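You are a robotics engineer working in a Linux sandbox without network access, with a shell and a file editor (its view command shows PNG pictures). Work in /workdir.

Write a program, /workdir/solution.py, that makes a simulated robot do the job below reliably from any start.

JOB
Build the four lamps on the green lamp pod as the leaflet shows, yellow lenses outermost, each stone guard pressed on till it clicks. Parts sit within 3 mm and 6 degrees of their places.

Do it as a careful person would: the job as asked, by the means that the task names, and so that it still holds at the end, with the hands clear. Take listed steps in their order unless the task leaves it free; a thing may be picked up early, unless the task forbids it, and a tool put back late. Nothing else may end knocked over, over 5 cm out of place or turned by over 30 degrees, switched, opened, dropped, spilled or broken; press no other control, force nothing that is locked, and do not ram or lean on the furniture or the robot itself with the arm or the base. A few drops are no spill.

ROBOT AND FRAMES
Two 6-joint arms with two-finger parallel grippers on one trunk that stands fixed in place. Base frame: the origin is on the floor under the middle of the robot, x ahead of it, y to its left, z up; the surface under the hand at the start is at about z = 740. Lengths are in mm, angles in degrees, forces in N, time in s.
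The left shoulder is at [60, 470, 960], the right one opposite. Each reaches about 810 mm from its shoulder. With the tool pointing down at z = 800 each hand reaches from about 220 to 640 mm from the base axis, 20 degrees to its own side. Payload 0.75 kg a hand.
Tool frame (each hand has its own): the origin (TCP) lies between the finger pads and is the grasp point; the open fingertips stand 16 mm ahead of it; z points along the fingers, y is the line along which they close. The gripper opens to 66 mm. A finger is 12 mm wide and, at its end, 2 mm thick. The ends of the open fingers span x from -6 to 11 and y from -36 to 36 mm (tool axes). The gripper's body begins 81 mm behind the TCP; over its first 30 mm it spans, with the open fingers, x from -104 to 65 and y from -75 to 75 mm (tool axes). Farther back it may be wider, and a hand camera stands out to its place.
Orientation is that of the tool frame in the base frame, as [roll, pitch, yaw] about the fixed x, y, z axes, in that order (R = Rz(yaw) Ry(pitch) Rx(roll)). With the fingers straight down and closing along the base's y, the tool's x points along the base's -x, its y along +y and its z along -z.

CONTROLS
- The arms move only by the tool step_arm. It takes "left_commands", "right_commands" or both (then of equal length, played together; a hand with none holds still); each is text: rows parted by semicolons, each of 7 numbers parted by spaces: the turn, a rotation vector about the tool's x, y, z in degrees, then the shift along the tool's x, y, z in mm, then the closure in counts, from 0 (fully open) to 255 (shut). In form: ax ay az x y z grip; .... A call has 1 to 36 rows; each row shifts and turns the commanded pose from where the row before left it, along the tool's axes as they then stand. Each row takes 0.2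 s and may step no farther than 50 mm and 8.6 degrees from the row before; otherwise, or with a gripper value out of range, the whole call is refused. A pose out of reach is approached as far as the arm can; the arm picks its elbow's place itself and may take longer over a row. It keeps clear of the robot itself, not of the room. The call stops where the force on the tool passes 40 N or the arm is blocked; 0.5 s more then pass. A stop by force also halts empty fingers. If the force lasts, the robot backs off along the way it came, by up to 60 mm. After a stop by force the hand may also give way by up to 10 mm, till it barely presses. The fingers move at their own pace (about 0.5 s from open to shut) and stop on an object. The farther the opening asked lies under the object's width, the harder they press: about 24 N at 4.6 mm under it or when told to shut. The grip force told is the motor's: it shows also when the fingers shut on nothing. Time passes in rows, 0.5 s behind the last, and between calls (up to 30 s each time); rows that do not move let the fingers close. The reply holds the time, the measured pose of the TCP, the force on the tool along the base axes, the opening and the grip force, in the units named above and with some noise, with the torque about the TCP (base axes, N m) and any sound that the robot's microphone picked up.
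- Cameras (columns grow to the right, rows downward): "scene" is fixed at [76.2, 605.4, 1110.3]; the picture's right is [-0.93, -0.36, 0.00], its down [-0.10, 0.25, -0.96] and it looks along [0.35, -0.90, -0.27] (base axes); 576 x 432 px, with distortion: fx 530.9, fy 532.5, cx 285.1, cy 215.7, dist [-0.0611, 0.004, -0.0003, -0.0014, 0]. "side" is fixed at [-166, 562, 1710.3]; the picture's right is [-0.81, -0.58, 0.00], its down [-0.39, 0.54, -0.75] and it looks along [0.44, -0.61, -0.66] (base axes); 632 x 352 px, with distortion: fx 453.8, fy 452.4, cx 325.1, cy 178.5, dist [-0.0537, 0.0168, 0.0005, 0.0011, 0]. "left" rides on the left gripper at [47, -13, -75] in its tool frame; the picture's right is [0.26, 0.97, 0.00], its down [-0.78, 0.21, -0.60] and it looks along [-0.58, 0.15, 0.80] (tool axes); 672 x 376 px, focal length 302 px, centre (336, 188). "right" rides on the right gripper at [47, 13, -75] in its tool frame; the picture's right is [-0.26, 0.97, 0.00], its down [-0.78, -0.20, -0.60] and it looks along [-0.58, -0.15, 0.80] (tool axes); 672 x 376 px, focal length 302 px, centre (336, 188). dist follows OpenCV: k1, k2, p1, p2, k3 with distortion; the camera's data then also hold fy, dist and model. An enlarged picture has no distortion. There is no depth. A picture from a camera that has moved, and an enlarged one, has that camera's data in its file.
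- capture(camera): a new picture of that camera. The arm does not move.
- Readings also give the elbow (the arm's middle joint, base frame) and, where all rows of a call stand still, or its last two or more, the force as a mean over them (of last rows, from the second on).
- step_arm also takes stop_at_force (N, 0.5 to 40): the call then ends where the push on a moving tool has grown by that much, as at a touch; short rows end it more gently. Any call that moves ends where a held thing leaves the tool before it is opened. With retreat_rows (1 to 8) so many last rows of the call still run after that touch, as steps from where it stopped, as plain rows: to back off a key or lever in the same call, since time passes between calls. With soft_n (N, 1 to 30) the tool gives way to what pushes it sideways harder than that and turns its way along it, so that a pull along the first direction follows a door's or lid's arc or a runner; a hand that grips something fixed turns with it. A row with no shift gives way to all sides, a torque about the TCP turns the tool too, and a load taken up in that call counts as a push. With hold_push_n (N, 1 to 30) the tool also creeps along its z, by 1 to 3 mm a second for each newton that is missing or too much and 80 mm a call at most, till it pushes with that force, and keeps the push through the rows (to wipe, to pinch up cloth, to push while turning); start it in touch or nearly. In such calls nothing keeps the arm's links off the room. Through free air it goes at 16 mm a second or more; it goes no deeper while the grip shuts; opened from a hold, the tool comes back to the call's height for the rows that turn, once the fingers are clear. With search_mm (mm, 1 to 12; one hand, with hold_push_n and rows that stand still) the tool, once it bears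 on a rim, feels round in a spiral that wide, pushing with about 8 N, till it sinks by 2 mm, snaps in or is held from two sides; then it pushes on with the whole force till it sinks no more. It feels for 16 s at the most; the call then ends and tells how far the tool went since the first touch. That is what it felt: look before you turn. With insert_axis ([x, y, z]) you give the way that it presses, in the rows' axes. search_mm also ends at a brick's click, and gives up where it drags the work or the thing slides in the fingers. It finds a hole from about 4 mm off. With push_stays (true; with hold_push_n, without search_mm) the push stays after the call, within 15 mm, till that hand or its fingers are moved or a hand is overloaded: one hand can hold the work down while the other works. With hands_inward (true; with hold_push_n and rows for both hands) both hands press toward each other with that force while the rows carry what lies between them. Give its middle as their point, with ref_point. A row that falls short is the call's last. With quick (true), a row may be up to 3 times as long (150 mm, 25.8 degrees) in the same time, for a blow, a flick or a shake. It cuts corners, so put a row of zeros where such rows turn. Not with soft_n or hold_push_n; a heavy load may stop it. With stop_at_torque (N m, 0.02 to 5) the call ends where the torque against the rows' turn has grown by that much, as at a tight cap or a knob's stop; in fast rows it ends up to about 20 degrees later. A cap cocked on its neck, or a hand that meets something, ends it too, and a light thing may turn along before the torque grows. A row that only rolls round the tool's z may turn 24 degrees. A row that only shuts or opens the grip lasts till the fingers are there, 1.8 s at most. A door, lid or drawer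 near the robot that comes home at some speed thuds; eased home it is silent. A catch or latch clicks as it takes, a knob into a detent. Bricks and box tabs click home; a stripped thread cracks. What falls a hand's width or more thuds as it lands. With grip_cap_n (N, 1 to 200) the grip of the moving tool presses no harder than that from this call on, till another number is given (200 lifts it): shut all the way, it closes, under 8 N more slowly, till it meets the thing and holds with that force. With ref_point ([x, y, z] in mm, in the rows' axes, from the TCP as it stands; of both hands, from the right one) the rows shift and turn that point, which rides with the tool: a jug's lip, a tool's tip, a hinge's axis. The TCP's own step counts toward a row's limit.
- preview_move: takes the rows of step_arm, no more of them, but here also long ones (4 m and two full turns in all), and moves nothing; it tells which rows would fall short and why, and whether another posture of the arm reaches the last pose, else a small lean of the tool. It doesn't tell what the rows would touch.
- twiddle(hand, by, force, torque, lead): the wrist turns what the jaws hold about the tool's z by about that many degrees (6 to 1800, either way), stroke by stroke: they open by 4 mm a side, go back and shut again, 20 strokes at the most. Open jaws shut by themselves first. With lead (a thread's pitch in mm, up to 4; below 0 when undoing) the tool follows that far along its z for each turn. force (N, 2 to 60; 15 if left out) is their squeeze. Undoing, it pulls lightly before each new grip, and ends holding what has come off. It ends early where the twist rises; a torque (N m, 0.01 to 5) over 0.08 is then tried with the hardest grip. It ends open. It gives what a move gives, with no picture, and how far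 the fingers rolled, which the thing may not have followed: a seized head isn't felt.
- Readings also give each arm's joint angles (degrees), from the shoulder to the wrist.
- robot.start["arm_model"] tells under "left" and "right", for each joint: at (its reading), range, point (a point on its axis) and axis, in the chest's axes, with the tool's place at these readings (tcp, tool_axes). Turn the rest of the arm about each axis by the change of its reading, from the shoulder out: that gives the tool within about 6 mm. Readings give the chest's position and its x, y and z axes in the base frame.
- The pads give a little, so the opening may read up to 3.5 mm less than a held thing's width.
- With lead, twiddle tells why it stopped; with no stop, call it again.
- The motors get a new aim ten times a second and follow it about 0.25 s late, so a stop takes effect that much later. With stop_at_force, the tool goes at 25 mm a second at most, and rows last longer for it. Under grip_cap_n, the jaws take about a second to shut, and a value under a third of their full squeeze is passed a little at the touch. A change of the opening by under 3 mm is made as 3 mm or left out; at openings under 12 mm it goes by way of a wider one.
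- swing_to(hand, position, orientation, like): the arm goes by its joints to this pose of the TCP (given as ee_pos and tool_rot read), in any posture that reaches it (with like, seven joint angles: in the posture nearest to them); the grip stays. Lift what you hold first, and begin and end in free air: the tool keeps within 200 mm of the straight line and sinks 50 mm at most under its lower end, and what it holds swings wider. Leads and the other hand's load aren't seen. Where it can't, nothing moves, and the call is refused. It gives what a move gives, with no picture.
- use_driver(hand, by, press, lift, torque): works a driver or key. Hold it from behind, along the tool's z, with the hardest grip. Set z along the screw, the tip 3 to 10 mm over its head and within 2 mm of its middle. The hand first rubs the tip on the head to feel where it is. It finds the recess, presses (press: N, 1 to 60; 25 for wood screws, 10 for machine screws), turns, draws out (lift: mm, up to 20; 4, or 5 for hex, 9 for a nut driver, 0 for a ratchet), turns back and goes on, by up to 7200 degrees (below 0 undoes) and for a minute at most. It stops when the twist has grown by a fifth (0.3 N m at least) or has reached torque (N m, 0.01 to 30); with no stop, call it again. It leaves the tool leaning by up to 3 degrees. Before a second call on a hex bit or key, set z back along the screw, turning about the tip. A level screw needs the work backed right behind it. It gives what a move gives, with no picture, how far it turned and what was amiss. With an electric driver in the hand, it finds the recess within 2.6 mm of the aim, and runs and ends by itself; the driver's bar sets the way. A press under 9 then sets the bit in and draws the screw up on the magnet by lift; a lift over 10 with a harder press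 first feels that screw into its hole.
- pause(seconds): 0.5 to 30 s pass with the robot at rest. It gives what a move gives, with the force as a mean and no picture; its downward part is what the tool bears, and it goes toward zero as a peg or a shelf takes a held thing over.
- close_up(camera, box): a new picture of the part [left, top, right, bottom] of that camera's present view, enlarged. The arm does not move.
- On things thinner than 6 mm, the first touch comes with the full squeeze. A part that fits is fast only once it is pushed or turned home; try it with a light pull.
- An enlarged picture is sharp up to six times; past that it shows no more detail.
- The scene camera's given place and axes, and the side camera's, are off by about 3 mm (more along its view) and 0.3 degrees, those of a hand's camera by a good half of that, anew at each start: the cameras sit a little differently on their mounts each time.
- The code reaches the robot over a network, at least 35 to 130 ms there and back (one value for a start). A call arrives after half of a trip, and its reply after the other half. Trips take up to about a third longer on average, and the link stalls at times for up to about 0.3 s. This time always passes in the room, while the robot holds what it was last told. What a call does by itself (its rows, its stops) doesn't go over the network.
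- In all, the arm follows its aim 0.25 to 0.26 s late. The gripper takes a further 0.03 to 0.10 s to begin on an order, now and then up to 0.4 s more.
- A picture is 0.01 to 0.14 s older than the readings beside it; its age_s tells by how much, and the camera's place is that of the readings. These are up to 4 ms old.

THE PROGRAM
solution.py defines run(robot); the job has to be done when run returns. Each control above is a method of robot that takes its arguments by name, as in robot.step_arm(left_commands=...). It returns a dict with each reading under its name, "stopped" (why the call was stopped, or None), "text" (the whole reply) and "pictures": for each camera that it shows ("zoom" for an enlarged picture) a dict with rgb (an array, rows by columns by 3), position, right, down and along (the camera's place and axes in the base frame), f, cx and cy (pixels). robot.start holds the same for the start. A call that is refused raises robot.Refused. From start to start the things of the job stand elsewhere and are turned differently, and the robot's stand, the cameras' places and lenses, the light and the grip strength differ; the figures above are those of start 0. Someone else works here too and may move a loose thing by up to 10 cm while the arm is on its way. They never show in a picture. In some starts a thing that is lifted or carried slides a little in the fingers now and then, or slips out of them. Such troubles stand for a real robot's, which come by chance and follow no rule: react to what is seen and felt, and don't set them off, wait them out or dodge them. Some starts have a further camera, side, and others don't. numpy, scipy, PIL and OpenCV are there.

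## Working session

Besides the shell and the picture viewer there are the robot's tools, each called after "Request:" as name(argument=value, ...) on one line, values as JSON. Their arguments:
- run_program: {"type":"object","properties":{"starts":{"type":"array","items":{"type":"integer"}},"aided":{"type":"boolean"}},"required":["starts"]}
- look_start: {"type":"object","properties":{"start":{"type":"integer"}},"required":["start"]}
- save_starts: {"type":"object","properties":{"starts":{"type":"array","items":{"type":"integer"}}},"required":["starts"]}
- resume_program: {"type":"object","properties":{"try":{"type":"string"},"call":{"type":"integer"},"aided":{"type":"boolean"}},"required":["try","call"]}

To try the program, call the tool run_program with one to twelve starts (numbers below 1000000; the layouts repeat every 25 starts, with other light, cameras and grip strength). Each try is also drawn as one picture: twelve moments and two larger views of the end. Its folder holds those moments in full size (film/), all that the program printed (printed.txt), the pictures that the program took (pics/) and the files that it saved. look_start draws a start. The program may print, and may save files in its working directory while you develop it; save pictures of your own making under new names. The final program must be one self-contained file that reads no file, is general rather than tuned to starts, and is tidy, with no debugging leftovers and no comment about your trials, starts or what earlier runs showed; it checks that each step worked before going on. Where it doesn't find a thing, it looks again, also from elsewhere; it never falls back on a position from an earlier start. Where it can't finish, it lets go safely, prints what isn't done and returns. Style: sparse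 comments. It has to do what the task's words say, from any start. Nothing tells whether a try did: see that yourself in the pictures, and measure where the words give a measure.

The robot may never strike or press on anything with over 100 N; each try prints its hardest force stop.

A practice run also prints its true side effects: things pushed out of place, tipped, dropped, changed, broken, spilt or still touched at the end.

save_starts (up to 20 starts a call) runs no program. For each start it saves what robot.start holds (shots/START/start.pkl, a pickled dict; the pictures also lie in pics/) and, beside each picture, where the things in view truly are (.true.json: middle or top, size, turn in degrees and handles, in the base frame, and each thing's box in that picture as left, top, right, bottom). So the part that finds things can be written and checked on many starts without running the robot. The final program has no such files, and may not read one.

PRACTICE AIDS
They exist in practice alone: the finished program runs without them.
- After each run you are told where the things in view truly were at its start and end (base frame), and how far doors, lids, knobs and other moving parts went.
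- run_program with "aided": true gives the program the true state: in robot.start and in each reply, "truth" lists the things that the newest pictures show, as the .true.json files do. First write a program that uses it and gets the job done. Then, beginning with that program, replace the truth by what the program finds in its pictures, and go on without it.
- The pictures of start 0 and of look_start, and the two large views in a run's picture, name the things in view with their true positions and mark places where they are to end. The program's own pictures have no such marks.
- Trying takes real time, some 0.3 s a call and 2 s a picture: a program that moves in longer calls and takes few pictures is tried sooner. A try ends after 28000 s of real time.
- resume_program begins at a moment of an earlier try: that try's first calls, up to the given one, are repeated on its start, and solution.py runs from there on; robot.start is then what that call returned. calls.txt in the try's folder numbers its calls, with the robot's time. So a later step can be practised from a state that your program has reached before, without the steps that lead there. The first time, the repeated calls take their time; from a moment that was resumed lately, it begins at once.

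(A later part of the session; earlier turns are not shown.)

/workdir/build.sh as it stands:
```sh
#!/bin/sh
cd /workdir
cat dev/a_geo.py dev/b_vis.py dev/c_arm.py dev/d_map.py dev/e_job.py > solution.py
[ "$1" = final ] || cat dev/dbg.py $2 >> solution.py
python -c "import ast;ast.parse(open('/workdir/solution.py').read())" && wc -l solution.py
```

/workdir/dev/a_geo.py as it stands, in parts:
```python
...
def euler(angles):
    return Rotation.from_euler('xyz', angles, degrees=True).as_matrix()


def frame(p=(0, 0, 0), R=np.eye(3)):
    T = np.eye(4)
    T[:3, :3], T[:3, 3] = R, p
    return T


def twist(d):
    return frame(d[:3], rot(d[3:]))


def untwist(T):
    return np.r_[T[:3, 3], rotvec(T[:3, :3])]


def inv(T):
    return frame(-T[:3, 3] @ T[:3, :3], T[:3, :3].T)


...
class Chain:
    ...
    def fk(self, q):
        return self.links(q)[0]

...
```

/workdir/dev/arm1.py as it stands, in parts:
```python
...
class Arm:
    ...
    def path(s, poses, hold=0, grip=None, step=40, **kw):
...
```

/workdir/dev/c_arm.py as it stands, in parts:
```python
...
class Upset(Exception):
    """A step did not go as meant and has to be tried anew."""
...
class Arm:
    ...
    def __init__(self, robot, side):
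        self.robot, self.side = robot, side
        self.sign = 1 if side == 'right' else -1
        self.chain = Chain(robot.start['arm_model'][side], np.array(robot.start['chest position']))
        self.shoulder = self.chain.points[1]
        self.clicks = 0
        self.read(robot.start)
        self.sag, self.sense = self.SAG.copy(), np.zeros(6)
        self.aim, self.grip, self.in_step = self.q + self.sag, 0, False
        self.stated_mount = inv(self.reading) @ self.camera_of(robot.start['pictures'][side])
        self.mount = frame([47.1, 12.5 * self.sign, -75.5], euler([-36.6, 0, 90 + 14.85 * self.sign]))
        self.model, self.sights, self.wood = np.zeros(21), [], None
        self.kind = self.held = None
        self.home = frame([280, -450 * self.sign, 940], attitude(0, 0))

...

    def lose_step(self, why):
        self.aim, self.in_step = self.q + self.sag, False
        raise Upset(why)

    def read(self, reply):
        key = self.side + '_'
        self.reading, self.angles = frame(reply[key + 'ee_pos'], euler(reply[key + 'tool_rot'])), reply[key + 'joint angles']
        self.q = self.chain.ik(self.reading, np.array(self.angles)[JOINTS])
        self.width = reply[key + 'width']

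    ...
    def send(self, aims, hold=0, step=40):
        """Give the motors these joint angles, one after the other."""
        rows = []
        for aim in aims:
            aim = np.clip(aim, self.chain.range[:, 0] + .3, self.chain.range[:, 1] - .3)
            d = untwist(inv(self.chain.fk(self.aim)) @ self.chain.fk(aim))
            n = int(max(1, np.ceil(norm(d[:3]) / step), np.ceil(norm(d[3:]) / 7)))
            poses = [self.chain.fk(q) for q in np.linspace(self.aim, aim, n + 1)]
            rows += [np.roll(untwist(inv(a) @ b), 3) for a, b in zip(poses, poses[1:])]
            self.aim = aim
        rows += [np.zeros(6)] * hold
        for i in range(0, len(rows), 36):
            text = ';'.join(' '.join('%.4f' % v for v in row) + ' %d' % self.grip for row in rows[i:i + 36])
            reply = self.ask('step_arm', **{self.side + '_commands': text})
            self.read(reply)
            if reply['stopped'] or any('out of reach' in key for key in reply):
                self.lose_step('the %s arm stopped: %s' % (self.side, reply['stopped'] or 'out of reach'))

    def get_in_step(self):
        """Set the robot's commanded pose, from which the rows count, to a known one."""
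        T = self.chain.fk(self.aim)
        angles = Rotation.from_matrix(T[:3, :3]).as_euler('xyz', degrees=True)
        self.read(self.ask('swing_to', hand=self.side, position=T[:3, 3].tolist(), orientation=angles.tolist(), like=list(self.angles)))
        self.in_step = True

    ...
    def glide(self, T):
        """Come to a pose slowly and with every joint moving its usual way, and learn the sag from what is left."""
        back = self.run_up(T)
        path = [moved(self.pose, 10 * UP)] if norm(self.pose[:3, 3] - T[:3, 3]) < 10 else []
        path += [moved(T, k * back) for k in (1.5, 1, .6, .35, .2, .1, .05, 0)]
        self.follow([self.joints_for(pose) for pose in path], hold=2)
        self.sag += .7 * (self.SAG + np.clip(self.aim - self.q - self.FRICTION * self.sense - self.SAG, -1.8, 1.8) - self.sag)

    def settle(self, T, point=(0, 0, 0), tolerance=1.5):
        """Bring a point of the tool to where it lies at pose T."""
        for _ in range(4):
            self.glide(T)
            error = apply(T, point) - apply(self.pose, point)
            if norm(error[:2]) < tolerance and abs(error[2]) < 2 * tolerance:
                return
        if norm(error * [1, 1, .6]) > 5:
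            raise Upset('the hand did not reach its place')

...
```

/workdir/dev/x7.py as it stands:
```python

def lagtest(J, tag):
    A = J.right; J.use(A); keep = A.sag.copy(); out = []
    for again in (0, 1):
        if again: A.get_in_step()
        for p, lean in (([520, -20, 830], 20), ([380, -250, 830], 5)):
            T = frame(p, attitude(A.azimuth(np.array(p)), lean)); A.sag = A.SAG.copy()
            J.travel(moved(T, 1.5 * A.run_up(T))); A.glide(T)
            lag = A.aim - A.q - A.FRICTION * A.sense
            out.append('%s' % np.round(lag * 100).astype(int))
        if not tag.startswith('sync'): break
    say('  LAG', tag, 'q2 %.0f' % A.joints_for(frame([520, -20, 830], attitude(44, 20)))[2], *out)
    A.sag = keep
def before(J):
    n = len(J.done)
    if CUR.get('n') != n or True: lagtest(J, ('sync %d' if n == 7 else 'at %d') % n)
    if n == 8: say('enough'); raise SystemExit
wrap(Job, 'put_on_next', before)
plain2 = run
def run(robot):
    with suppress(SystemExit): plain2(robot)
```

Request:
run_program(starts=[57,87], aided=true)

```text
start 57: the program ran to its end; ended at 752 s after 358 calls; force stops 0; side effects: none; picture: runs/036_start57/film.png
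truly, at the start (base frame, mm): reflector middle [467.0, 64.0, 746.0], turned 76.0 degrees; yellow lamp lens middle [601.0, 65.0, 746.0], turned 61.0 degrees; reflector middle [371.0, 15.0, 746.0], turned -152.0 degrees; white lamp lens middle [325.0, -76.0, 746.0], turned 23.0 degrees; reflector middle [377.0, 131.0, 746.0], turned 20.0 degrees; white lamp lens middle [565.0, -352.0, 746.0], turned 148.0 degrees; reflector middle [460.0, -42.0, 746.0], turned -148.0 degrees; yellow lamp lens middle [388.0, -181.0, 746.0], turned -126.0 degrees; stone guard middle [435.0, -429.0, 750.0], turned 49.0 degrees; stone guard middle [474.0, -211.0, 750.0], turned 161.0 degrees; stone guard middle [531.0, -3.0, 750.0], turned -162.0 degrees; stone guard middle [426.0, -280.0, 750.0], turned 83.0 degrees; red terminal middle [467.0, 145.0, 767.0], turned -90.0 degrees; black terminal middle [513.0, 145.0, 767.0], turned -90.0 degrees; green cell middle [455.0, 227.0, 759.0], turned -90.0 degrees; terminal board middle [512.0, 145.0, 746.0], turned -90.0 degrees
truly, at the end (base frame, mm): reflector middle [568.0, -182.0, 766.0], turned 54.0 degrees; yellow lamp lens middle [569.0, -236.0, 772.0], turned -8.0 degrees; reflector middle [567.0, -74.0, 766.0], turned -170.0 degrees; white lamp lens middle [567.0, -128.0, 772.0], turned 1.0 degrees; reflector middle [569.0, -236.0, 766.0], turned -18.0 degrees; white lamp lens middle [568.0, -182.0, 772.0], turned 164.0 degrees; reflector middle [567.0, -128.0, 766.0], turned -158.0 degrees; yellow lamp lens middle [567.0, -74.0, 772.0], turned -129.0 degrees; stone guard middle [435.0, -429.0, 750.0], turned 49.0 degrees; stone guard middle [474.0, -211.0, 750.0], turned 161.0 degrees; stone guard middle [531.0, -3.0,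 750.0], turned -162.0 degrees; stone guard middle [426.0, -280.0, 750.0], turned 83.0 degrees; lamp pod middle [567.0, -155.0, 755.0], turned -89.0 degrees; cell strap middle [375.0, 340.0, 749.0], turned -90.0 degrees; green cell middle [455.0, 407.0, 759.0], turned -90.0 degrees; green cell middle [455.0, 361.0, 759.0], turned -90.0 degrees
Upset: the reflector is not where it was
Upset: the hand did not reach its place

start 87: the program ran to its end; ended at 642 s after 304 calls; force stops 0; side effects: none; picture: runs/036_start87/film.png
truly, at the start (base frame, mm): reflector middle [434.0, 77.0, 746.0], turned -42.0 degrees; yellow lamp lens middle [650.0, -336.0, 746.0], turned -93.0 degrees; reflector middle [468.0, -116.0, 746.0], turned 29.0 degrees; white lamp lens middle [577.0, -239.0, 746.0], turned -38.0 degrees; reflector middle [473.0, -249.0, 746.0], turned 37.0 degrees; white lamp lens middle [467.0, -59.0, 746.0], turned -4.0 degrees; reflector middle [520.0, -178.0, 746.0], turned 51.0 degrees; yellow lamp lens middle [604.0, 41.0, 746.0], turned 4.0 degrees; stone guard middle [583.0, -87.0, 750.0], turned 153.0 degrees; stone guard middle [397.0, -221.0, 750.0], turned -100.0 degrees; stone guard middle [469.0, -365.0, 750.0], turned -58.0 degrees; stone guard middle [561.0, -351.0, 750.0], turned 143.0 degrees; lamp pod middle [665.0, -160.0, 755.0], turned -90.0 degrees; red terminal middle [567.0, 145.0, 767.0], turned -90.0 degrees; green cell middle [555.0, 227.0, 759.0], turned -90.0 degrees
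truly, at the end (base frame, mm): reflector middle [667.0, -73.0, 766.0], turned -94.0 degrees; yellow lamp lens middle [667.0, -73.0, 772.0], turned -70.0 degrees; reflector middle [669.0, -181.0, 766.0], turned 13.0 degrees; white lamp lens middle [669.0, -181.0, 772.0], turned -36.0 degrees; reflector middle [670.0, -235.0, 766.0], turned 33.0 degrees; white lamp lens middle [668.0, -127.0, 772.0], turned -18.0 degrees; reflector middle [668.0, -127.0, 766.0], turned 4.0 degrees; yellow lamp lens middle [670.0, -235.0, 772.0], turned -49.0 degrees; stone guard middle [583.0, -87.0, 750.0], turned 153.0 degrees; stone guard middle [397.0, -221.0, 750.0], turned -100.0 degrees; stone guard middle [469.0, -365.0, 750.0], turned -58.0 degrees; stone guard middle [561.0, -351.0, 750.0], turned 143.0 degrees; cell strap middle [475.0, 340.0, 749.0], turned -90.0 degrees; lamp pod middle [669.0, -154.0, 755.0], turned -89.0 degrees; green cell middle [555.0, 453.0, 759.0], turned -90.0 degrees; green cell middle [555.0, 407.0, 759.0], turned -90.0 degrees
```

```bash
cd /workdir && for s in 57 87; do grep -E "LAG|!!|calibrated" runs/036_start$s/log.txt | sed 's/  */ /g' | cut -c1-190; done
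```

```text
 calibrated right [ 0. -0.1 0.6 3.1 -0.8 -1.1] 7 [ 559.1 -150.5 760. 0. 0. 0.9]
 LAG at 0 q2 46 [ 2 -138 -53 -18 -20 1] [ -2 -95 -77 5 35 10]
 LAG at 1 q2 46 [ -3 -127 -80 5 -3 22] [ 12 -129 -31 6 22 -6]
 LAG at 1 q2 46 [ 4 -137 -35 1 -49 4] [ 20 -87 -64 -12 15 35]
 LAG at 2 q2 46 [ 3 -119 -103 7 12 15] [ 10 -109 -28 30 -10 5]
 LAG at 3 q2 46 [ -4 -133 -47 20 -40 5] [ 10 -106 -17 16 -13 6]
 LAG at 4 q2 46 [ 1 -134 -43 14 -43 22] [ 21 -115 -35 16 -6 17]
 LAG at 5 q2 46 [ 20 -107 -118 16 25 17] [ 11 -107 -21 44 -40 -11]
 LAG at 6 q2 46 [ 20 -93 -162 13 36 28] [ 37 -107 -46 26 -2 45]
 LAG sync 7 q2 46 [ 21 -109 -111 19 -8 36] [ 28 -76 -58 57 -23 -6] [ 0 -114 -104 -4 18 19] [-12 -98 -56 -6 5 -21]
 calibrated left [-0.5 -0.2 0.7 0.3 -0.5 -2.8] 6 [ 560.5 -146.5 760. 0. 0. 2.2]
 LAG sync 7 q2 46 [ -12 -162 23 17 -72 -18] [ -13 -106 -32 34 -1 -31] [ 2 -90 -134 16 24 19] [ -1 -103 -44 6 -11 -18]
 LAG at 8 q2 46 [ -5 -53 -198 35 39 -36] [-10 -84 -48 33 -37 -35]
 calibrated right [ 0. 0.4 -0.3 1.4 -0.4 -1.1] 7 [ 663.7 -153.6 760. 0. 0. 0.5]
 LAG at 0 q2 47 [ 10 -122 -75 5 -1 8] [ -4 -105 -45 39 19 -16]
 LAG at 1 q2 47 [ 7 -133 -62 14 -13 10] [ -8 -95 -57 41 21 -32]
 LAG at 2 q2 47 [ 11 -117 -105 14 35 13] [ 23 -116 -39 -7 15 35]
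 LAG at 3 q2 47 [ 24 -145 -35 -13 -37 32] [ 16 -114 -36 36 -11 7]
 LAG at 4 q2 47 [ 21 -133 -40 -12 -54 29] [ 46 -115 -13 -11 -42 61]
 LAG at 5 q2 47 [ 37 -139 -61 -33 -17 63] [ 44 -100 -60 18 10 47]
 LAG at 6 q2 47 [ 27 -125 -89 -1 -13 56] [ 71 -107 -34 -29 -18 109]
 LAG sync 7 q2 47 [ 35 -131 -71 -16 -35 72] [ 67 -107 -48 0 6 93] [ 0 -130 -50 8 -39 -2] [ 11 -85 -65 -6 9 22]
 calibrated left [ 0.9 0.1 -0.1 -3. -0.1 2.3] 6 [ 665.7 -149.7 760. 0. 0. 0.9]
 LAG at 8 q2 47 [ 3 -128 -63 19 -17 -5] [ 27 -102 -36 -9 -12 51]
```

```bash
cd /workdir && cat > dev/x8.py <<'E'

def run(robot):
    def go(row, n, times):
        a = robot.step_arm(right_commands=';'.join(['0 0 0 0 0 0 0'] * 3))
        for _ in range(times): b = robot.step_arm(right_commands=';'.join([row] * n))
        b = robot.step_arm(right_commands=';'.join(['0 0 0 0 0 0 0'] * 3))
        print(row, 'x', n * times, '->', np.round(untwist(inv(frame(a['right_ee_pos'], euler(a['right_tool_rot']))) @ frame(b['right_ee_pos'], euler(b['right_tool_rot']))), 2))
    go('0 0 2 0 0 5 0', 3, 1)
    go('0 0 0.04 0 0 0.04 0', 36, 5)
    go('0 0 0.004 0 0 0 0', 36, 10)
    go('0 0 0.14 0 0 0.14 0', 36, 3)
    go('0 0 0.14 0 0 0.14 0', 1, 40)
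    print(robot.preview_move(right_commands='0 0 0.123 0 0 1.234 0')['text'][:500])
E
./build.sh x dev/x8.py
```

```text
1662 solution.py
```

Request:
run_program(starts=[57], aided=true)

```text
start 57: the program ran to its end; ended at 184 s after 70 calls; force stops 0; side effects: none; picture: runs/037_start57/film.png
truly, at the start (base frame, mm): reflector middle [467.0, 64.0, 746.0], turned 76.0 degrees; yellow lamp lens middle [601.0, 65.0, 746.0], turned 61.0 degrees; reflector middle [371.0, 15.0, 746.0], turned -152.0 degrees; white lamp lens middle [325.0, -76.0, 746.0], turned 23.0 degrees; reflector middle [377.0, 131.0, 746.0], turned 20.0 degrees; white lamp lens middle [565.0, -352.0, 746.0], turned 148.0 degrees; reflector middle [460.0, -42.0, 746.0], turned -148.0 degrees; yellow lamp lens middle [388.0, -181.0, 746.0], turned -126.0 degrees; stone guard middle [435.0, -429.0, 750.0], turned 49.0 degrees; stone guard middle [474.0, -211.0, 750.0], turned 161.0 degrees; stone guard middle [531.0, -3.0, 750.0], turned -162.0 degrees; stone guard middle [426.0, -280.0, 750.0], turned 83.0 degrees; red terminal middle [467.0, 145.0, 767.0], turned -90.0 degrees; black terminal middle [513.0, 145.0, 767.0], turned -90.0 degrees; green cell middle [455.0, 227.0, 759.0], turned -90.0 degrees; terminal board middle [512.0, 145.0, 746.0], turned -90.0 degrees
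truly, at the end (base frame, mm): reflector middle [467.0, 64.0, 746.0], turned 76.0 degrees; yellow lamp lens middle [601.0, 65.0, 746.0], turned 61.0 degrees; reflector middle [371.0, 15.0, 746.0], turned -152.0 degrees; white lamp lens middle [325.0, -76.0, 746.0], turned 23.0 degrees; reflector middle [377.0, 131.0, 746.0], turned 20.0 degrees; white lamp lens middle [565.0, -352.0, 746.0], turned 148.0 degrees; reflector middle [460.0, -42.0, 746.0], turned -148.0 degrees; yellow lamp lens middle [388.0, -181.0, 746.0], turned -126.0 degrees; stone guard middle [435.0, -429.0, 750.0], turned 49.0 degrees; stone guard middle [474.0, -211.0, 750.0], turned 161.0 degrees; stone guard middle [531.0, -3.0, 750.0], turned -162.0 degrees; stone guard middle [426.0, -280.0, 750.0], turned 83.0 degrees; red terminal middle [467.0, 145.0, 767.0], turned -90.0 degrees; black terminal middle [513.0, 145.0, 767.0], turned -90.0 degrees; green cell middle [455.0, 227.0, 759.0], turned -90.0 degrees; lamp pod middle [565.0, -160.0, 755.0], turned -90.0 degrees
0 0 2 0 0 5 0 x 3 -> [-1.3 -0.2 12.6 -0.2 -0.6  5.8]
0 0 0.04 0 0 0.04 0 x 180 -> [ 0.3 -0.9  1.7  0.3  0.4  7.3]
0 0 0.004 0 0 0 0 x 360 -> [0.3 0.  0.5 0.2 0.  0.1]
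0 0 0.14 0 0 0.14 0 x 108 -> [ 0.5  0.9 10.  -0.5 -0.1 14.4]
0 0 0.14 0 0 0.14 0 x 40 -> [-0.8  1.1  3.5 -0.1 -0.2  6.1]
every row is in reach
```

```bash
cd /workdir && cat > tmp/sub.py <<'E'
def sub(p,*pairs):
    s=open(p).read()
    for a,b in pairs:
        assert s.count(a)==1,(a,s.count(a))
        s=s.replace(a,b)
    open(p,'w').write(s)
E
python - <<'E'
import sys; sys.path.insert(0,'tmp')
from sub import sub
sub('dev/c_arm.py',
('''        self.sag, self.sense = self.SAG.copy(), np.zeros(6)
        self.aim, self.grip, self.in_step = self.q + self.sag, 0, False
''','''        self.sense, self.grip = np.zeros(6), 0
        self.start_over()
'''),
('''    def lose_step(self, why):
        self.aim, self.in_step = self.q + self.sag, False
        raise Upset(why)
''','''    def start_over(self):
        self.sag, self.aim, self.in_step = self.SAG.copy(), self.q + self.SAG, False
        self.commanded = self.chain.fk(self.aim)

    def lose_step(self, why):
        self.start_over()
        raise Upset(why)
'''),
('''            d = untwist(inv(self.chain.fk(self.aim)) @ self.chain.fk(aim))
''','''            d = untwist(inv(self.commanded) @ self.chain.fk(aim))
'''),
('''            poses = [self.chain.fk(q) for q in np.linspace(self.aim, aim, n + 1)]
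            rows += [np.roll(untwist(inv(a) @ b), 3) for a, b in zip(poses, poses[1:])]
''','''            for q in np.linspace(self.aim, aim, n + 1)[1:]:
                # The robot rounds its rows, so what rounding leaves over is carried on.
                d = untwist(inv(self.commanded) @ self.chain.fk(q))
                rows.append(np.r_[d[3:].round(2), d[:3].round(1)])
                self.commanded = self.commanded @ twist(np.roll(rows[-1], 3))
'''),
("'%.4f' % v","'%.2f' % v"),
('''        T = self.chain.fk(self.aim)
        angles = Rotation''','''        T = self.commanded
        angles = Rotation'''),
('''        self.sag += .7 * (self.SAG + np.clip(self.aim - self.q - self.FRICTION * self.sense - self.SAG, -1.8, 1.8) - self.sag)
''','''        unusual = self.aim - self.q - self.FRICTION * self.sense - self.SAG
        self.sag += .7 * (self.SAG + unusual / max(1, abs(unusual).max() / 2.5) - self.sag)
'''),
("            raise Upset('the hand did not reach its place')","            self.lose_step('the hand did not reach its place')"))
E
./build.sh x dev/x7.py
```

```text
1678 solution.py
```

Request:
run_program(starts=[57,87], aided=true)

```text
start 57: the program ran to its end; ended at 675 s after 327 calls; force stops 0; side effects: none; picture: runs/038_start57/film.png
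truly, at the start (base frame, mm): reflector middle [467.0, 64.0, 746.0], turned 76.0 degrees; yellow lamp lens middle [601.0, 65.0, 746.0], turned 61.0 degrees; reflector middle [371.0, 15.0, 746.0], turned -152.0 degrees; white lamp lens middle [325.0, -76.0, 746.0], turned 23.0 degrees; reflector middle [377.0, 131.0, 746.0], turned 20.0 degrees; white lamp lens middle [565.0, -352.0, 746.0], turned 148.0 degrees; reflector middle [460.0, -42.0, 746.0], turned -148.0 degrees; yellow lamp lens middle [388.0, -181.0, 746.0], turned -126.0 degrees; stone guard middle [435.0, -429.0, 750.0], turned 49.0 degrees; stone guard middle [474.0, -211.0, 750.0], turned 161.0 degrees; stone guard middle [531.0, -3.0, 750.0], turned -162.0 degrees; stone guard middle [426.0, -280.0, 750.0], turned 83.0 degrees; red terminal middle [467.0, 145.0, 767.0], turned -90.0 degrees; black terminal middle [513.0, 145.0, 767.0], turned -90.0 degrees; green cell middle [455.0, 227.0, 759.0], turned -90.0 degrees; terminal board middle [512.0, 145.0, 746.0], turned -90.0 degrees
truly, at the end (base frame, mm): reflector middle [567.0, -185.0, 766.0], turned 53.0 degrees; yellow lamp lens middle [566.0, -238.0, 772.0], turned -36.0 degrees; reflector middle [569.0, -76.0, 766.0], turned -173.0 degrees; white lamp lens middle [568.0, -131.0, 772.0], turned 0.0 degrees; reflector middle [566.0, -238.0, 766.0], turned -19.0 degrees; white lamp lens middle [567.0, -185.0, 772.0], turned 165.0 degrees; reflector middle [568.0, -131.0, 766.0], turned -162.0 degrees; yellow lamp lens middle [569.0, -76.0, 772.0], turned -130.0 degrees; stone guard middle [435.0, -429.0, 750.0], turned 49.0 degrees; stone guard middle [474.0, -211.0, 750.0], turned 161.0 degrees; stone guard middle [531.0, -3.0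, 750.0], turned -162.0 degrees; stone guard middle [426.0, -280.0, 750.0], turned 83.0 degrees; lamp pod middle [567.0, -158.0, 755.0], turned -91.0 degrees; cell strap middle [375.0, 340.0, 749.0], turned -90.0 degrees; green cell middle [455.0, 407.0, 759.0], turned -90.0 degrees; green cell middle [455.0, 361.0, 759.0], turned -90.0 degrees
Upset: the hand did not reach its place

start 87: the program ran to its end; ended at 621 s after 289 calls; force stops 0; side effects: none; picture: runs/038_start87/film.png
truly, at the start (base frame, mm): reflector middle [434.0, 77.0, 746.0], turned -42.0 degrees; yellow lamp lens middle [650.0, -336.0, 746.0], turned -93.0 degrees; reflector middle [468.0, -116.0, 746.0], turned 29.0 degrees; white lamp lens middle [577.0, -239.0, 746.0], turned -38.0 degrees; reflector middle [473.0, -249.0, 746.0], turned 37.0 degrees; white lamp lens middle [467.0, -59.0, 746.0], turned -4.0 degrees; reflector middle [520.0, -178.0, 746.0], turned 51.0 degrees; yellow lamp lens middle [604.0, 41.0, 746.0], turned 4.0 degrees; stone guard middle [583.0, -87.0, 750.0], turned 153.0 degrees; stone guard middle [397.0, -221.0, 750.0], turned -100.0 degrees; stone guard middle [469.0, -365.0, 750.0], turned -58.0 degrees; stone guard middle [561.0, -351.0, 750.0], turned 143.0 degrees; lamp pod middle [665.0, -160.0, 755.0], turned -90.0 degrees; red terminal middle [567.0, 145.0, 767.0], turned -90.0 degrees; green cell middle [555.0, 227.0, 759.0], turned -90.0 degrees
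truly, at the end (base frame, mm): reflector middle [667.0, -73.0, 766.0], turned -94.0 degrees; yellow lamp lens middle [667.0, -73.0, 772.0], turned -70.0 degrees; reflector middle [669.0, -181.0, 766.0], turned 12.0 degrees; white lamp lens middle [669.0, -181.0, 772.0], turned -36.0 degrees; reflector middle [670.0, -235.0, 766.0], turned 31.0 degrees; white lamp lens middle [668.0, -127.0, 772.0], turned -19.0 degrees; reflector middle [668.0, -127.0, 766.0], turned 4.0 degrees; yellow lamp lens middle [671.0, -235.0, 772.0], turned -59.0 degrees; stone guard middle [583.0, -87.0, 750.0], turned 153.0 degrees; stone guard middle [397.0, -221.0, 750.0], turned -100.0 degrees; stone guard middle [469.0, -365.0, 750.0], turned -58.0 degrees; stone guard middle [561.0, -351.0, 750.0], turned 143.0 degrees; cell strap middle [475.0, 340.0, 749.0], turned -90.0 degrees; lamp pod middle [669.0, -154.0, 755.0], turned -89.0 degrees; green cell middle [555.0, 453.0, 759.0], turned -90.0 degrees; green cell middle [555.0, 407.0, 759.0], turned -90.0 degrees
```

```bash
cd /workdir && for s in 57 87; do grep -E "LAG|!!|glide|UPSET the" runs/038_start$s/log.txt | sed 's/  */ /g' | cut -c1-190; done
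```

```text
 LAG at 0 q2 46 [ 6 -89 -136 -10 44 11] [ -2 -109 -45 -10 -2 16]
 LAG at 1 q2 46 [ -4 -138 -40 -5 -22 21] [ -25 -116 -22 38 -11 -61]
 LAG at 2 q2 46 [ -6 -144 -34 23 -43 -4] [ 1 -97 -51 -11 12 29]
 LAG at 3 q2 46 [ -19 -119 -59 21 -33 4] [ 23 -85 -48 0 -12 44]
 LAG at 4 q2 46 [ -12 -129 -55 15 -10 -35] [ -16 -102 -35 37 -11 -52]
 glide right [3.2 1.1 2. ] sag [ -17. -104. -47.] q [ 42.7 30.8 104.7] F [-4.8 -5.8 2.2]
 glide right [ 1.4 -1.5 0.9] sag [ -3. -100. -39.] q [ 42.3 30.8 105.1] F [-5.5 -6.1 2.6]
 glide right [ 0.1 -0.3 -0.1] sag [ -1. -100. -41.] q [ 42.5 30.8 105.3] F [-5.8 -5.3 1.4]
 LAG at 5 q2 46 [ -8 -132 -42 -11 -37 12] [ 14 -98 -48 -12 1 33]
 LAG at 6 q2 46 [ -16 -130 -65 28 -18 -17] [ -3 -84 -49 20 6 -17]
 LAG sync 7 q2 46 [ -10 -155 -5 1 -62 5] [ -8 -90 -51 21 14 -24] [ -4 -122 -83 12 -6 2] [ -7 -109 -47 37 8 -43]
UPSET there is no place to look from call 246
UPSET the hand did not reach its place call 252
 glide left [ 7.4 1.8 27.9] sag [ 18. -156. -75.] q [36.7 70.9 21.8] F [ 8.8 -5.9 -1.5]
 glide left [ 7.6 -0.2 30.2] sag [ 14. -206. 1.] q [37. 71.3 20.5] F [-0.6 -0.9 -0.6]
 glide left [ 3.2 -0.3 19.7] sag [ 8. -117. -214.] q [37. 69.8 25.4] F [-3.9 2.3 -1.8]
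 glide left [10.7 0.5 42.2] sag [ 12. -185. -12.] q [36.9 71.2 18.7] F [-8.8 6.2 1.5]
 LAG sync 7 q2 46 [ -8 -126 -66 9 -29 11] [ -12 -100 -38 20 -20 -25] [ 0 -131 -60 -14 -12 -9] [ 1 -112 -32 -9 -2 8]
 glide left [-1.4 1.3 -5.4] sag [ 11. -145. 1.] q [45.8 68.7 38.7] F [-13.6 11.8 3.2]
 glide left [-1.4 -0.6 -1.2] sag [ 6. -135. -29.] q [46. 67.8 39.9] F [-12.6 11.8 3.6]
 glide left [ 1. -0.2 1.6] sag [ 1. -143. 0.] q [46. 68. 39.1] F [-13. 12.8 3.6]
 LAG at 8 q2 46 [ -6 -146 -28 0 -37 8] [ 19 -106 -25 -25 -5 28]
travel miss [-0.1 -0.2 -1.6] [1.3 1.2 3.4] [ 3.1 3.8 11.6] glides [2 2 1 1 3 1 1 3 1 1]
 LAG at 0 q2 47 [ 4 -119 -75 1 -15 -9] [ 6 -88 -47 12 1 -11]
 LAG at 1 q2 47 [ 7 -133 -47 -8 -37 17] [ -5 -95 -54 27 4 -22]
 glide right [2.9 0. 2.6] sag [ 1. -115. -58.] q [22.3 42.6 89.4] F [-7.5 -3.6 1.9]
 glide right [ 1.8 -0.6 1. ] sag [ 6. -123. -27.] q [22.2 42.7 89.5] F [-8.3 -3.8 3.1]
 glide right [-0.2 0.6 0.5] sag [ 2. -115. -35.] q [22.3 42.5 90. ] F [-7.9 -5. 3.6]
 LAG at 2 q2 47 [ 3 -120 -64 25 -24 6] [ 12 -94 -54 -2 15 -4]
 LAG at 3 q2 47 [ 6 -118 -71 -3 -30 5] [ 15 -96 -38 -19 -9 22]
 LAG at 4 q2 47 [ 5 -151 -14 4 -63 11] [ 14 -82 -62 -19 21 30]
 LAG at 5 q2 47 [ 6 -131 -42 16 -36 4] [ -4 -88 -58 27 22 -21]
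 LAG at 6 q2 47 [ 5 -119 -58 -3 -31 4] [ -12 -111 -30 41 -24 -39]
 LAG sync 7 q2 47 [ 3 -109 -85 2 -3 17] [ 6 -92 -59 -5 17 22] [ -3 -128 -56 16 -34 5] [ 6 -83 -61 0 9 -21]
UPSET there is no place to look from call 248
 LAG at 8 q2 47 [ 1 -135 -44 2 -39 16] [ 3 -75 -64 12 5 -13]
travel miss [-0.1 0.2 -2.2] [1.3 0.7 3.6] [2.6 2.5 9.7] glides [2 3 2 2 1 2 1 2 1 1]
```

```bash
cd /workdir && cat build.sh && wc -l dev/*.py && cat dev/a_geo.py
```

```text
#!/bin/sh
cd /workdir
cat dev/a_geo.py dev/b_vis.py dev/c_arm.py dev/d_map.py dev/e_job.py > solution.py
[ "$1" = final ] || cat dev/dbg.py $2 >> solution.py
python -c "import ast;ast.parse(open('/workdir/solution.py').read())" && wc -l solution.py
   115 dev/a_geo.py
    53 dev/arm1.py
   378 dev/b_vis.py
    33 dev/base0.py
   261 dev/c_arm.py
   102 dev/d_map.py
   104 dev/dbg.py
    84 dev/e0.py
   100 dev/e1.py
    36 dev/e2.py
    70 dev/e3.py
    12 dev/e4.py
    14 dev/e5.py
    98 dev/e6.py
   117 dev/e7.py
   116 dev/e8.py
    45 dev/e9.py
   697 dev/e_job.py
    39 dev/inject.py
    24 dev/kin.py
    34 dev/x1.py
    37 dev/x2.py
     2 dev/x3.py
    24 dev/x4.py
    57 dev/x5.py
    12 dev/x6.py
    21 dev/x7.py
    13 dev/x8.py
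  2698 total
from contextlib import suppress

import cv2
import numpy as np
from scipy.ndimage import binary_opening, distance_transform_edt, map_coordinates
from scipy.optimize import least_squares
from scipy.spatial.transform import Rotation

UP = np.array([0., 0., 1.])
TABLE = 740.
POD_TOP = TABLE + 20
POD_LENGTH = 218.
SOCKETS = np.array([-81., -27., 27., 81.])
JOINTS = [0, 1, 3, 4, 5, 6]
norm = np.linalg.norm


def rot(v):
    return cv2.Rodrigues(np.radians(np.asarray(v, float)))[0]


def rotvec(R):
    return Rotation.from_matrix(R).as_rotvec(degrees=True)


def spin(angle):
    return rot([0, 0, angle])


def euler(angles):
    return Rotation.from_euler('xyz', angles, degrees=True).as_matrix()


def frame(p=(0, 0, 0), R=np.eye(3)):
    T = np.eye(4)
    T[:3, :3], T[:3, 3] = R, p
    return T


def twist(d):
    return frame(d[:3], rot(d[3:]))


def untwist(T):
    return np.r_[T[:3, 3], rotvec(T[:3, :3])]


def inv(T):
    return frame(-T[:3, 3] @ T[:3, :3], T[:3, :3].T)


def apply(T, X):
    return np.asarray(X) @ T[:3, :3].T + T[:3, 3]


def moved(T, d):
    return frame(T[:3, 3] + d, T[:3, :3])


def attitude(azimuth, lean):
    """Fingers down, their tips leaning out toward the azimuth."""
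    return spin(azimuth) @ rot([0, 180 - lean, 0])


def heading(T):
    return np.degrees(np.arctan2(-T[0, 1], T[1, 1]))


def leaning(T):
    return np.degrees(np.arcsin(-T[2, 0]))


def tilt(T):
    return np.degrees(np.arccos(np.clip(T[2, 2], -1, 1)))


def ring(r, h, n=48):
    a = np.linspace(0, 2 * np.pi, n, endpoint=False)
    return np.c_[r * np.cos(a), r * np.sin(a), np.full(n, float(h))]


class Chain:
    def __init__(self, model, chest):
        self.at = np.array(model['at'])[JOINTS]
        self.range = np.array(model['range'])[JOINTS]
        self.points = np.array(model['point'])[JOINTS] + chest
        axes = np.array(model['axis'])[JOINTS]
        self.axes = axes / norm(axes, axis=1)[:, None]
        self.tool = frame(np.array(model['tcp']) + chest, Rotation.from_matrix(np.array(model['tool_axes']).T).as_matrix())

    def links(self, q):
        T, axes, points = np.eye(4), [], []
        for a, p, d in zip(self.axes, self.points, q - self.at):
            axes.append(T[:3, :3] @ a)
            points.append(apply(T, p))
            R = rot(a * d)
            T = T @ frame(p - R @ p, R)
        return T @ self.tool, np.array(axes), np.array(points)

    def fk(self, q):
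        return self.links(q)[0]

    def ik(self, goal, q):
        q = np.array(q, float)
        for _ in range(40):
            T, axes, points = self.links(q)
            jac = np.vstack([np.radians(np.cross(axes, T[:3, 3] - points)).T, axes.T])
            error = np.r_[goal[:3, 3] - T[:3, 3], rotvec(goal[:3, :3] @ T[:3, :3].T)]
            step = np.linalg.solve(jac.T @ jac + 1e-4 * np.eye(6), jac.T @ error)
            size = abs(step).max()
            q += step * min(1, 20 / max(size, 1e-9))
            if size < 1e-3:
                break
        return q
```

```bash
cd /workdir && cat dev/c_arm.py
```

```text
# How far an elbow may stand out to the side from its shoulder.
ELBOW_ROOM = 90


class Upset(Exception):
    """A step did not go as meant and has to be tried anew."""


def block(*spans):
    return np.stack(np.meshgrid(*[np.linspace(*span) for span in spans]), -1).reshape(-1, 3)


def hand_cloud(width):
    """Points on the fingers, the rail, the camera, the bracket and the wrist."""
    fingers = [finger_cloud(width, side, length)[3:] for side in (-1, 1) for length in range(0, 67, 5)]
    return np.vstack(fingers + [block((-35, 35, 4), (-75, 75, 9), (-111, -81, 2)), block((38, 65, 3), (-30, 30, 4), (-95, -68, 2)),
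                                block((-104, -50, 3), (-28, 28, 3), (-150, -98, 2)), block((-35, 35, 2), (-35, 35, 2), (-235, -140, 4))])


def fingertip(lean):
    """The middle between the lowest corners of the fingertips."""
    return np.array([np.clip(3.5 + lean, -1.3, 8.35), 0, 15.7])


class Arm:
    """Moves one arm in a frame that is calibrated on what its camera sees."""

    STIFFNESS = np.array([43, 245, 227, 78, 37, 10.4])
    FRICTION = np.array([.3, .65, .4, .15, .15, .3])
    SAG = np.array([0, -.9, -.55, 0, 0, 0])
    MIDDLE = np.array([0, 30, 75, 0, 65, 0.])
    # Joint offsets, joint gains, shift of the whole arm, shift and turn of the hand.
    SIGMA = np.r_[[3.] * 6, [.01] * 6, 1, 1, 4, 1, 1, 1, .2, .2, .2]

    def __init__(self, robot, side):
        self.robot, self.side = robot, side
        self.sign = 1 if side == 'right' else -1
        self.chain = Chain(robot.start['arm_model'][side], np.array(robot.start['chest position']))
        self.shoulder = self.chain.points[1]
        self.clicks = 0
        self.read(robot.start)
        self.sense, self.grip = np.zeros(6), 0
        self.start_over()
        self.stated_mount = inv(self.reading) @ self.camera_of(robot.start['pictures'][side])
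        self.mount = frame([47.1, 12.5 * self.sign, -75.5], euler([-36.6, 0, 90 + 14.85 * self.sign]))
        self.model, self.sights, self.wood = np.zeros(21), [], None
        self.kind = self.held = None
        self.home = frame([280, -450 * self.sign, 940], attitude(0, 0))

    @staticmethod
    def camera_of(picture):
        R = Rotation.from_matrix(np.array([picture['right'], picture['down'], picture['along']]).T).as_matrix()
        return frame(picture['position'], R)

    def ask(self, control, **arguments):
        try:
            reply = getattr(self.robot, control)(**arguments)
        except self.robot.Refused as refusal:
            self.lose_step('%s was refused: %s' % (control, refusal))
        self.clicks += 'snap' in str(reply.get('heard'))
        return reply

    def start_over(self):
        self.sag, self.aim, self.in_step = self.SAG.copy(), self.q + self.SAG, False
        self.commanded = self.chain.fk(self.aim)

    def lose_step(self, why):
        self.start_over()
        raise Upset(why)

    def read(self, reply):
        key = self.side + '_'
        self.reading, self.angles = frame(reply[key + 'ee_pos'], euler(reply[key + 'tool_rot'])), reply[key + 'joint angles']
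        self.q = self.chain.ik(self.reading, np.array(self.angles)[JOINTS])
        self.width = reply[key + 'width']

    def true_pose(self, q, model=None):
        m = self.model if model is None else model
        return moved(self.chain.fk(q + m[:6] + m[6:12] * (q - self.MIDDLE)), m[12:15]) @ twist(m[15:21])

    @property
    def pose(self):
        return self.true_pose(self.q)

    def azimuth(self, p):
        return np.degrees(np.arctan2(p[1] - self.shoulder[1], p[0] - self.shoulder[0]))

    def joints_for(self, T):
        m, az = self.model, self.azimuth(T[:3, 3])
        turn = (az - heading(T) + 180) % 360 - 180
        q = self.chain.ik(moved(T @ inv(twist(m[15:])), -m[12:15]), [self.sign * az, 25, 85, 0, 70, self.sign * turn])
        return (q - m[:6] + m[6:12] * self.MIDDLE) / (1 + m[6:12])

    def margin(self, T):
        """How many degrees the joints keep from their limits at this pose; negative if out of reach."""
        q = self.joints_for(T)
        if norm(untwist(inv(T) @ self.true_pose(q))) > .5:
            return -99
        bend = q[4] * np.cos(np.radians(q[3]))
        outward = self.sign * (self.shoulder - self.chain.links(q)[2][2])[1]
        return min(*(q - self.chain.range[:, 0]), *(self.chain.range[:, 1] - q),
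                   105 - self.sign * q[0], q[1] + 31, q[2] - 8, bend - 12, (ELBOW_ROOM - outward) / 3)

    def at_height(self, q, z):
        """The joints q with the arm swung up or down till the tool is at height z."""
        swing = np.array([0, 1, 0, 0, -1, 0])
        for _ in range(2):
            now = self.true_pose(q)[2, 3]
            q = q + swing * (z - now) / (self.true_pose(q + swing)[2, 3] - now)
        return q

    def send(self, aims, hold=0, step=40):
        """Give the motors these joint angles, one after the other."""
        rows = []
        for aim in aims:
            aim = np.clip(aim, self.chain.range[:, 0] + .3, self.chain.range[:, 1] - .3)
            d = untwist(inv(self.commanded) @ self.chain.fk(aim))
            n = int(max(1, np.ceil(norm(d[:3]) / step), np.ceil(norm(d[3:]) / 7)))
            for q in np.linspace(self.aim, aim, n + 1)[1:]:
                # The robot rounds its rows, so what rounding leaves over is carried on.
                d = untwist(inv(self.commanded) @ self.chain.fk(q))
                rows.append(np.r_[d[3:].round(2), d[:3].round(1)])
                self.commanded = self.commanded @ twist(np.roll(rows[-1], 3))
            self.aim = aim
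        rows += [np.zeros(6)] * hold
        for i in range(0, len(rows), 36):
            text = ';'.join(' '.join('%.2f' % v for v in row) + ' %d' % self.grip for row in rows[i:i + 36])
            reply = self.ask('step_arm', **{self.side + '_commands': text})
            self.read(reply)
            if reply['stopped'] or any('out of reach' in key for key in reply):
                self.lose_step('the %s arm stopped: %s' % (self.side, reply['stopped'] or 'out of reach'))

    def get_in_step(self):
        """Set the robot's commanded pose, from which the rows count, to a known one."""
        T = self.commanded
        angles = Rotation.from_matrix(T[:3, :3]).as_euler('xyz', degrees=True)
        self.read(self.ask('swing_to', hand=self.side, position=T[:3, 3].tolist(), orientation=angles.tolist(), like=list(self.angles)))
        self.in_step = True

    def follow(self, path, hold=0):
        """Go through joint poses, allowing for sag and for the friction that each joint meets on its way."""
        aims = []
        for q, before in zip(path, [self.q, *path]):
            self.sense = np.clip(self.sense + (q - before) / .1, -1, 1)
            aims.append(q + self.sag + self.FRICTION * self.sense)
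        self.send(aims, hold)

    def shift(self, d, **options):
        self.send([self.chain.ik(moved(self.chain.fk(self.aim), d), self.aim)], **options)

    def set_grip(self, width):
        self.grip = int(np.clip(round(255 * (1 - width / 66)), 0, 255))

    def open_to(self, width):
        self.set_grip(width)
        self.send([], hold=5)

    def rise(self, height):
        self.follow([self.chain.ik(moved(self.reading, h * UP), self.q) for h in (1, 2.5, 5, 9, 15, 25, height) if h <= height])

    def run_up(self, T):
        """The way by which a glide comes to T, per unit."""
        return spin(self.azimuth(T[:3, 3])) @ [-8, -8, 8]

    def glide(self, T):
        """Come to a pose slowly and with every joint moving its usual way, and learn the sag from what is left."""
        back = self.run_up(T)
        path = [moved(self.pose, 10 * UP)] if norm(self.pose[:3, 3] - T[:3, 3]) < 10 else []
        path += [moved(T, k * back) for k in (1.5, 1, .6, .35, .2, .1, .05, 0)]
        self.follow([self.joints_for(pose) for pose in path], hold=2)
        unusual = self.aim - self.q - self.FRICTION * self.sense - self.SAG
        self.sag += .7 * (self.SAG + unusual / max(1, abs(unusual).max() / 2.5) - self.sag)

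    def settle(self, T, point=(0, 0, 0), tolerance=1.5):
        """Bring a point of the tool to where it lies at pose T."""
        for _ in range(4):
            self.glide(T)
            error = apply(T, point) - apply(self.pose, point)
            if norm(error[:2]) < tolerance and abs(error[2]) < 2 * tolerance:
                return
        if norm(error * [1, 1, .6]) > 5:
            self.lose_step('the hand did not reach its place')

    def lag(self):
        """How far the joints now trail their aims, as long as the tool is free."""
        usual = self.sag + self.FRICTION * self.sense
        return np.clip(self.aim - self.q, usual - self.FRICTION, usual + self.FRICTION)

    def bear(self, poses, point, push, lag, **options):
        """Aim so that the soft joints, held at each pose in turn, push a point of the tool straight down."""
        aims = []
        for q in map(self.joints_for, poses):
            tool, axes, points = self.chain.links(q)
            torque = np.cross(axes, (apply(tool, point) - points) / 1000) @ (-push * UP)
            aims.append(q + lag + np.degrees(torque / self.STIFFNESS))
        self.send(aims, **options)

    def look(self, at=None, zoom=1.):
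        """A picture, or an enlarged one round a point."""
        if at is None:
            reply, name = self.ask('capture', camera=self.side), self.side
        else:
            cam = apply(inv(self.pose @ self.mount), at)
            full, half = np.array([672, 376]), np.array([336, 188]) / max(zoom, 1)
            centre = np.clip(cam[:2] / cam[2] * 301.5 + full / 2, half, full - half)
            box = [int(round(v)) for v in np.r_[centre - half, centre + half]]
            reply, name = self.ask('close_up', camera=self.side, box=box), 'zoom'
        picture = reply['pictures'][name]
        self.reading = self.camera_of(picture) @ inv(self.stated_mount)
        self.q = self.chain.ik(self.reading, self.q)
        view = View(picture, self.pose @ self.mount, self.q)
        for side in (-1, 1):
            view.hide(apply(inv(self.mount), finger_cloud(self.width, side)), 3)
        return view

    def viewpoint(self, target, distance, azimuth, lean, above):
        """The tool's pose that shows the target so many degrees above the picture's middle."""
        R = attitude(azimuth, lean)
        ray = np.array([0, -np.sin(np.radians(above)), np.cos(np.radians(above))]) * distance
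        return frame(target - R @ apply(self.mount, ray), R)

    def shows(self, T, X):
        """Which points of the table the camera has well in view at this pose, with the fingers open."""
        cam = apply(inv(T @ self.mount), X)
        u, v = (cam[:, :2] / np.maximum(cam[:, 2:], 1) * 302 + [336, 188]).T
        free = (u > 20) & (u < 652) & (v > 20) & (v < 356)
        for side in (-1, 1):
            finger = apply(inv(self.mount), finger_cloud(66, side))
            hull = cv2.convexHull((finger[:, :2] / np.maximum(finger[:, 2:], 1) * 302 + [336, 188]).astype(np.float32))
            free[free] = [cv2.pointPolygonTest(hull, point, True) < -20 for point in zip(u[free], v[free])]
        height = apply(T, self.mount[:3, 3])[2] - TABLE
        return free & (norm(cam, axis=1) < min(1.55 * height, 600))

    def measure_mount(self):
        """Find from the open fingers how the camera sits on the hand."""
        view, model, prior = self.look(), finger_outline(self.width), inv(self.mount)
        view.hidden[:] = 0
        fit = view.fit(model, prior, [2, 2, 2, .12, .12, .12], view.search(model, prior, grid((5, .5), (5, .5), (6, 1.5))))
        if fit.cover > .6:
            self.mount = inv(fit.local)
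        return fit.cover > .6

    def calibrate(self, view, fit, pod, free):
        """Fit the joints' errors, and the pod's place if free, to all sightings of it. Returns the pod's pose."""
        cov = fit.cov * .25 + np.diag([.3, .3, .3, .15, .15, .15]) ** 2
        self.sights.append((view.q, fit.local, np.linalg.cholesky(np.linalg.inv(cov)).T))

        def place(x):
            return pod @ twist([x[21], x[22], 0, 0, 0, x[23]])

        def errors(x):
            out = [x[:21] / self.SIGMA, x[21:] / ([50, 50, 10] if free else [.5, .5, .2])]
            for q, local, root in self.sights:
                out.append(root @ untwist(inv(self.true_pose(q, x[:21]) @ self.mount @ local) @ place(x)))
            return np.concatenate(out)

        x = least_squares(errors, np.r_[self.model, 0, 0, 0], x_scale=np.r_[self.SIGMA, 3, 3, 1], loss='soft_l1', f_scale=2, max_nfev=25).x
        self.model = x[:21]
        return place(x) if free else pod
```

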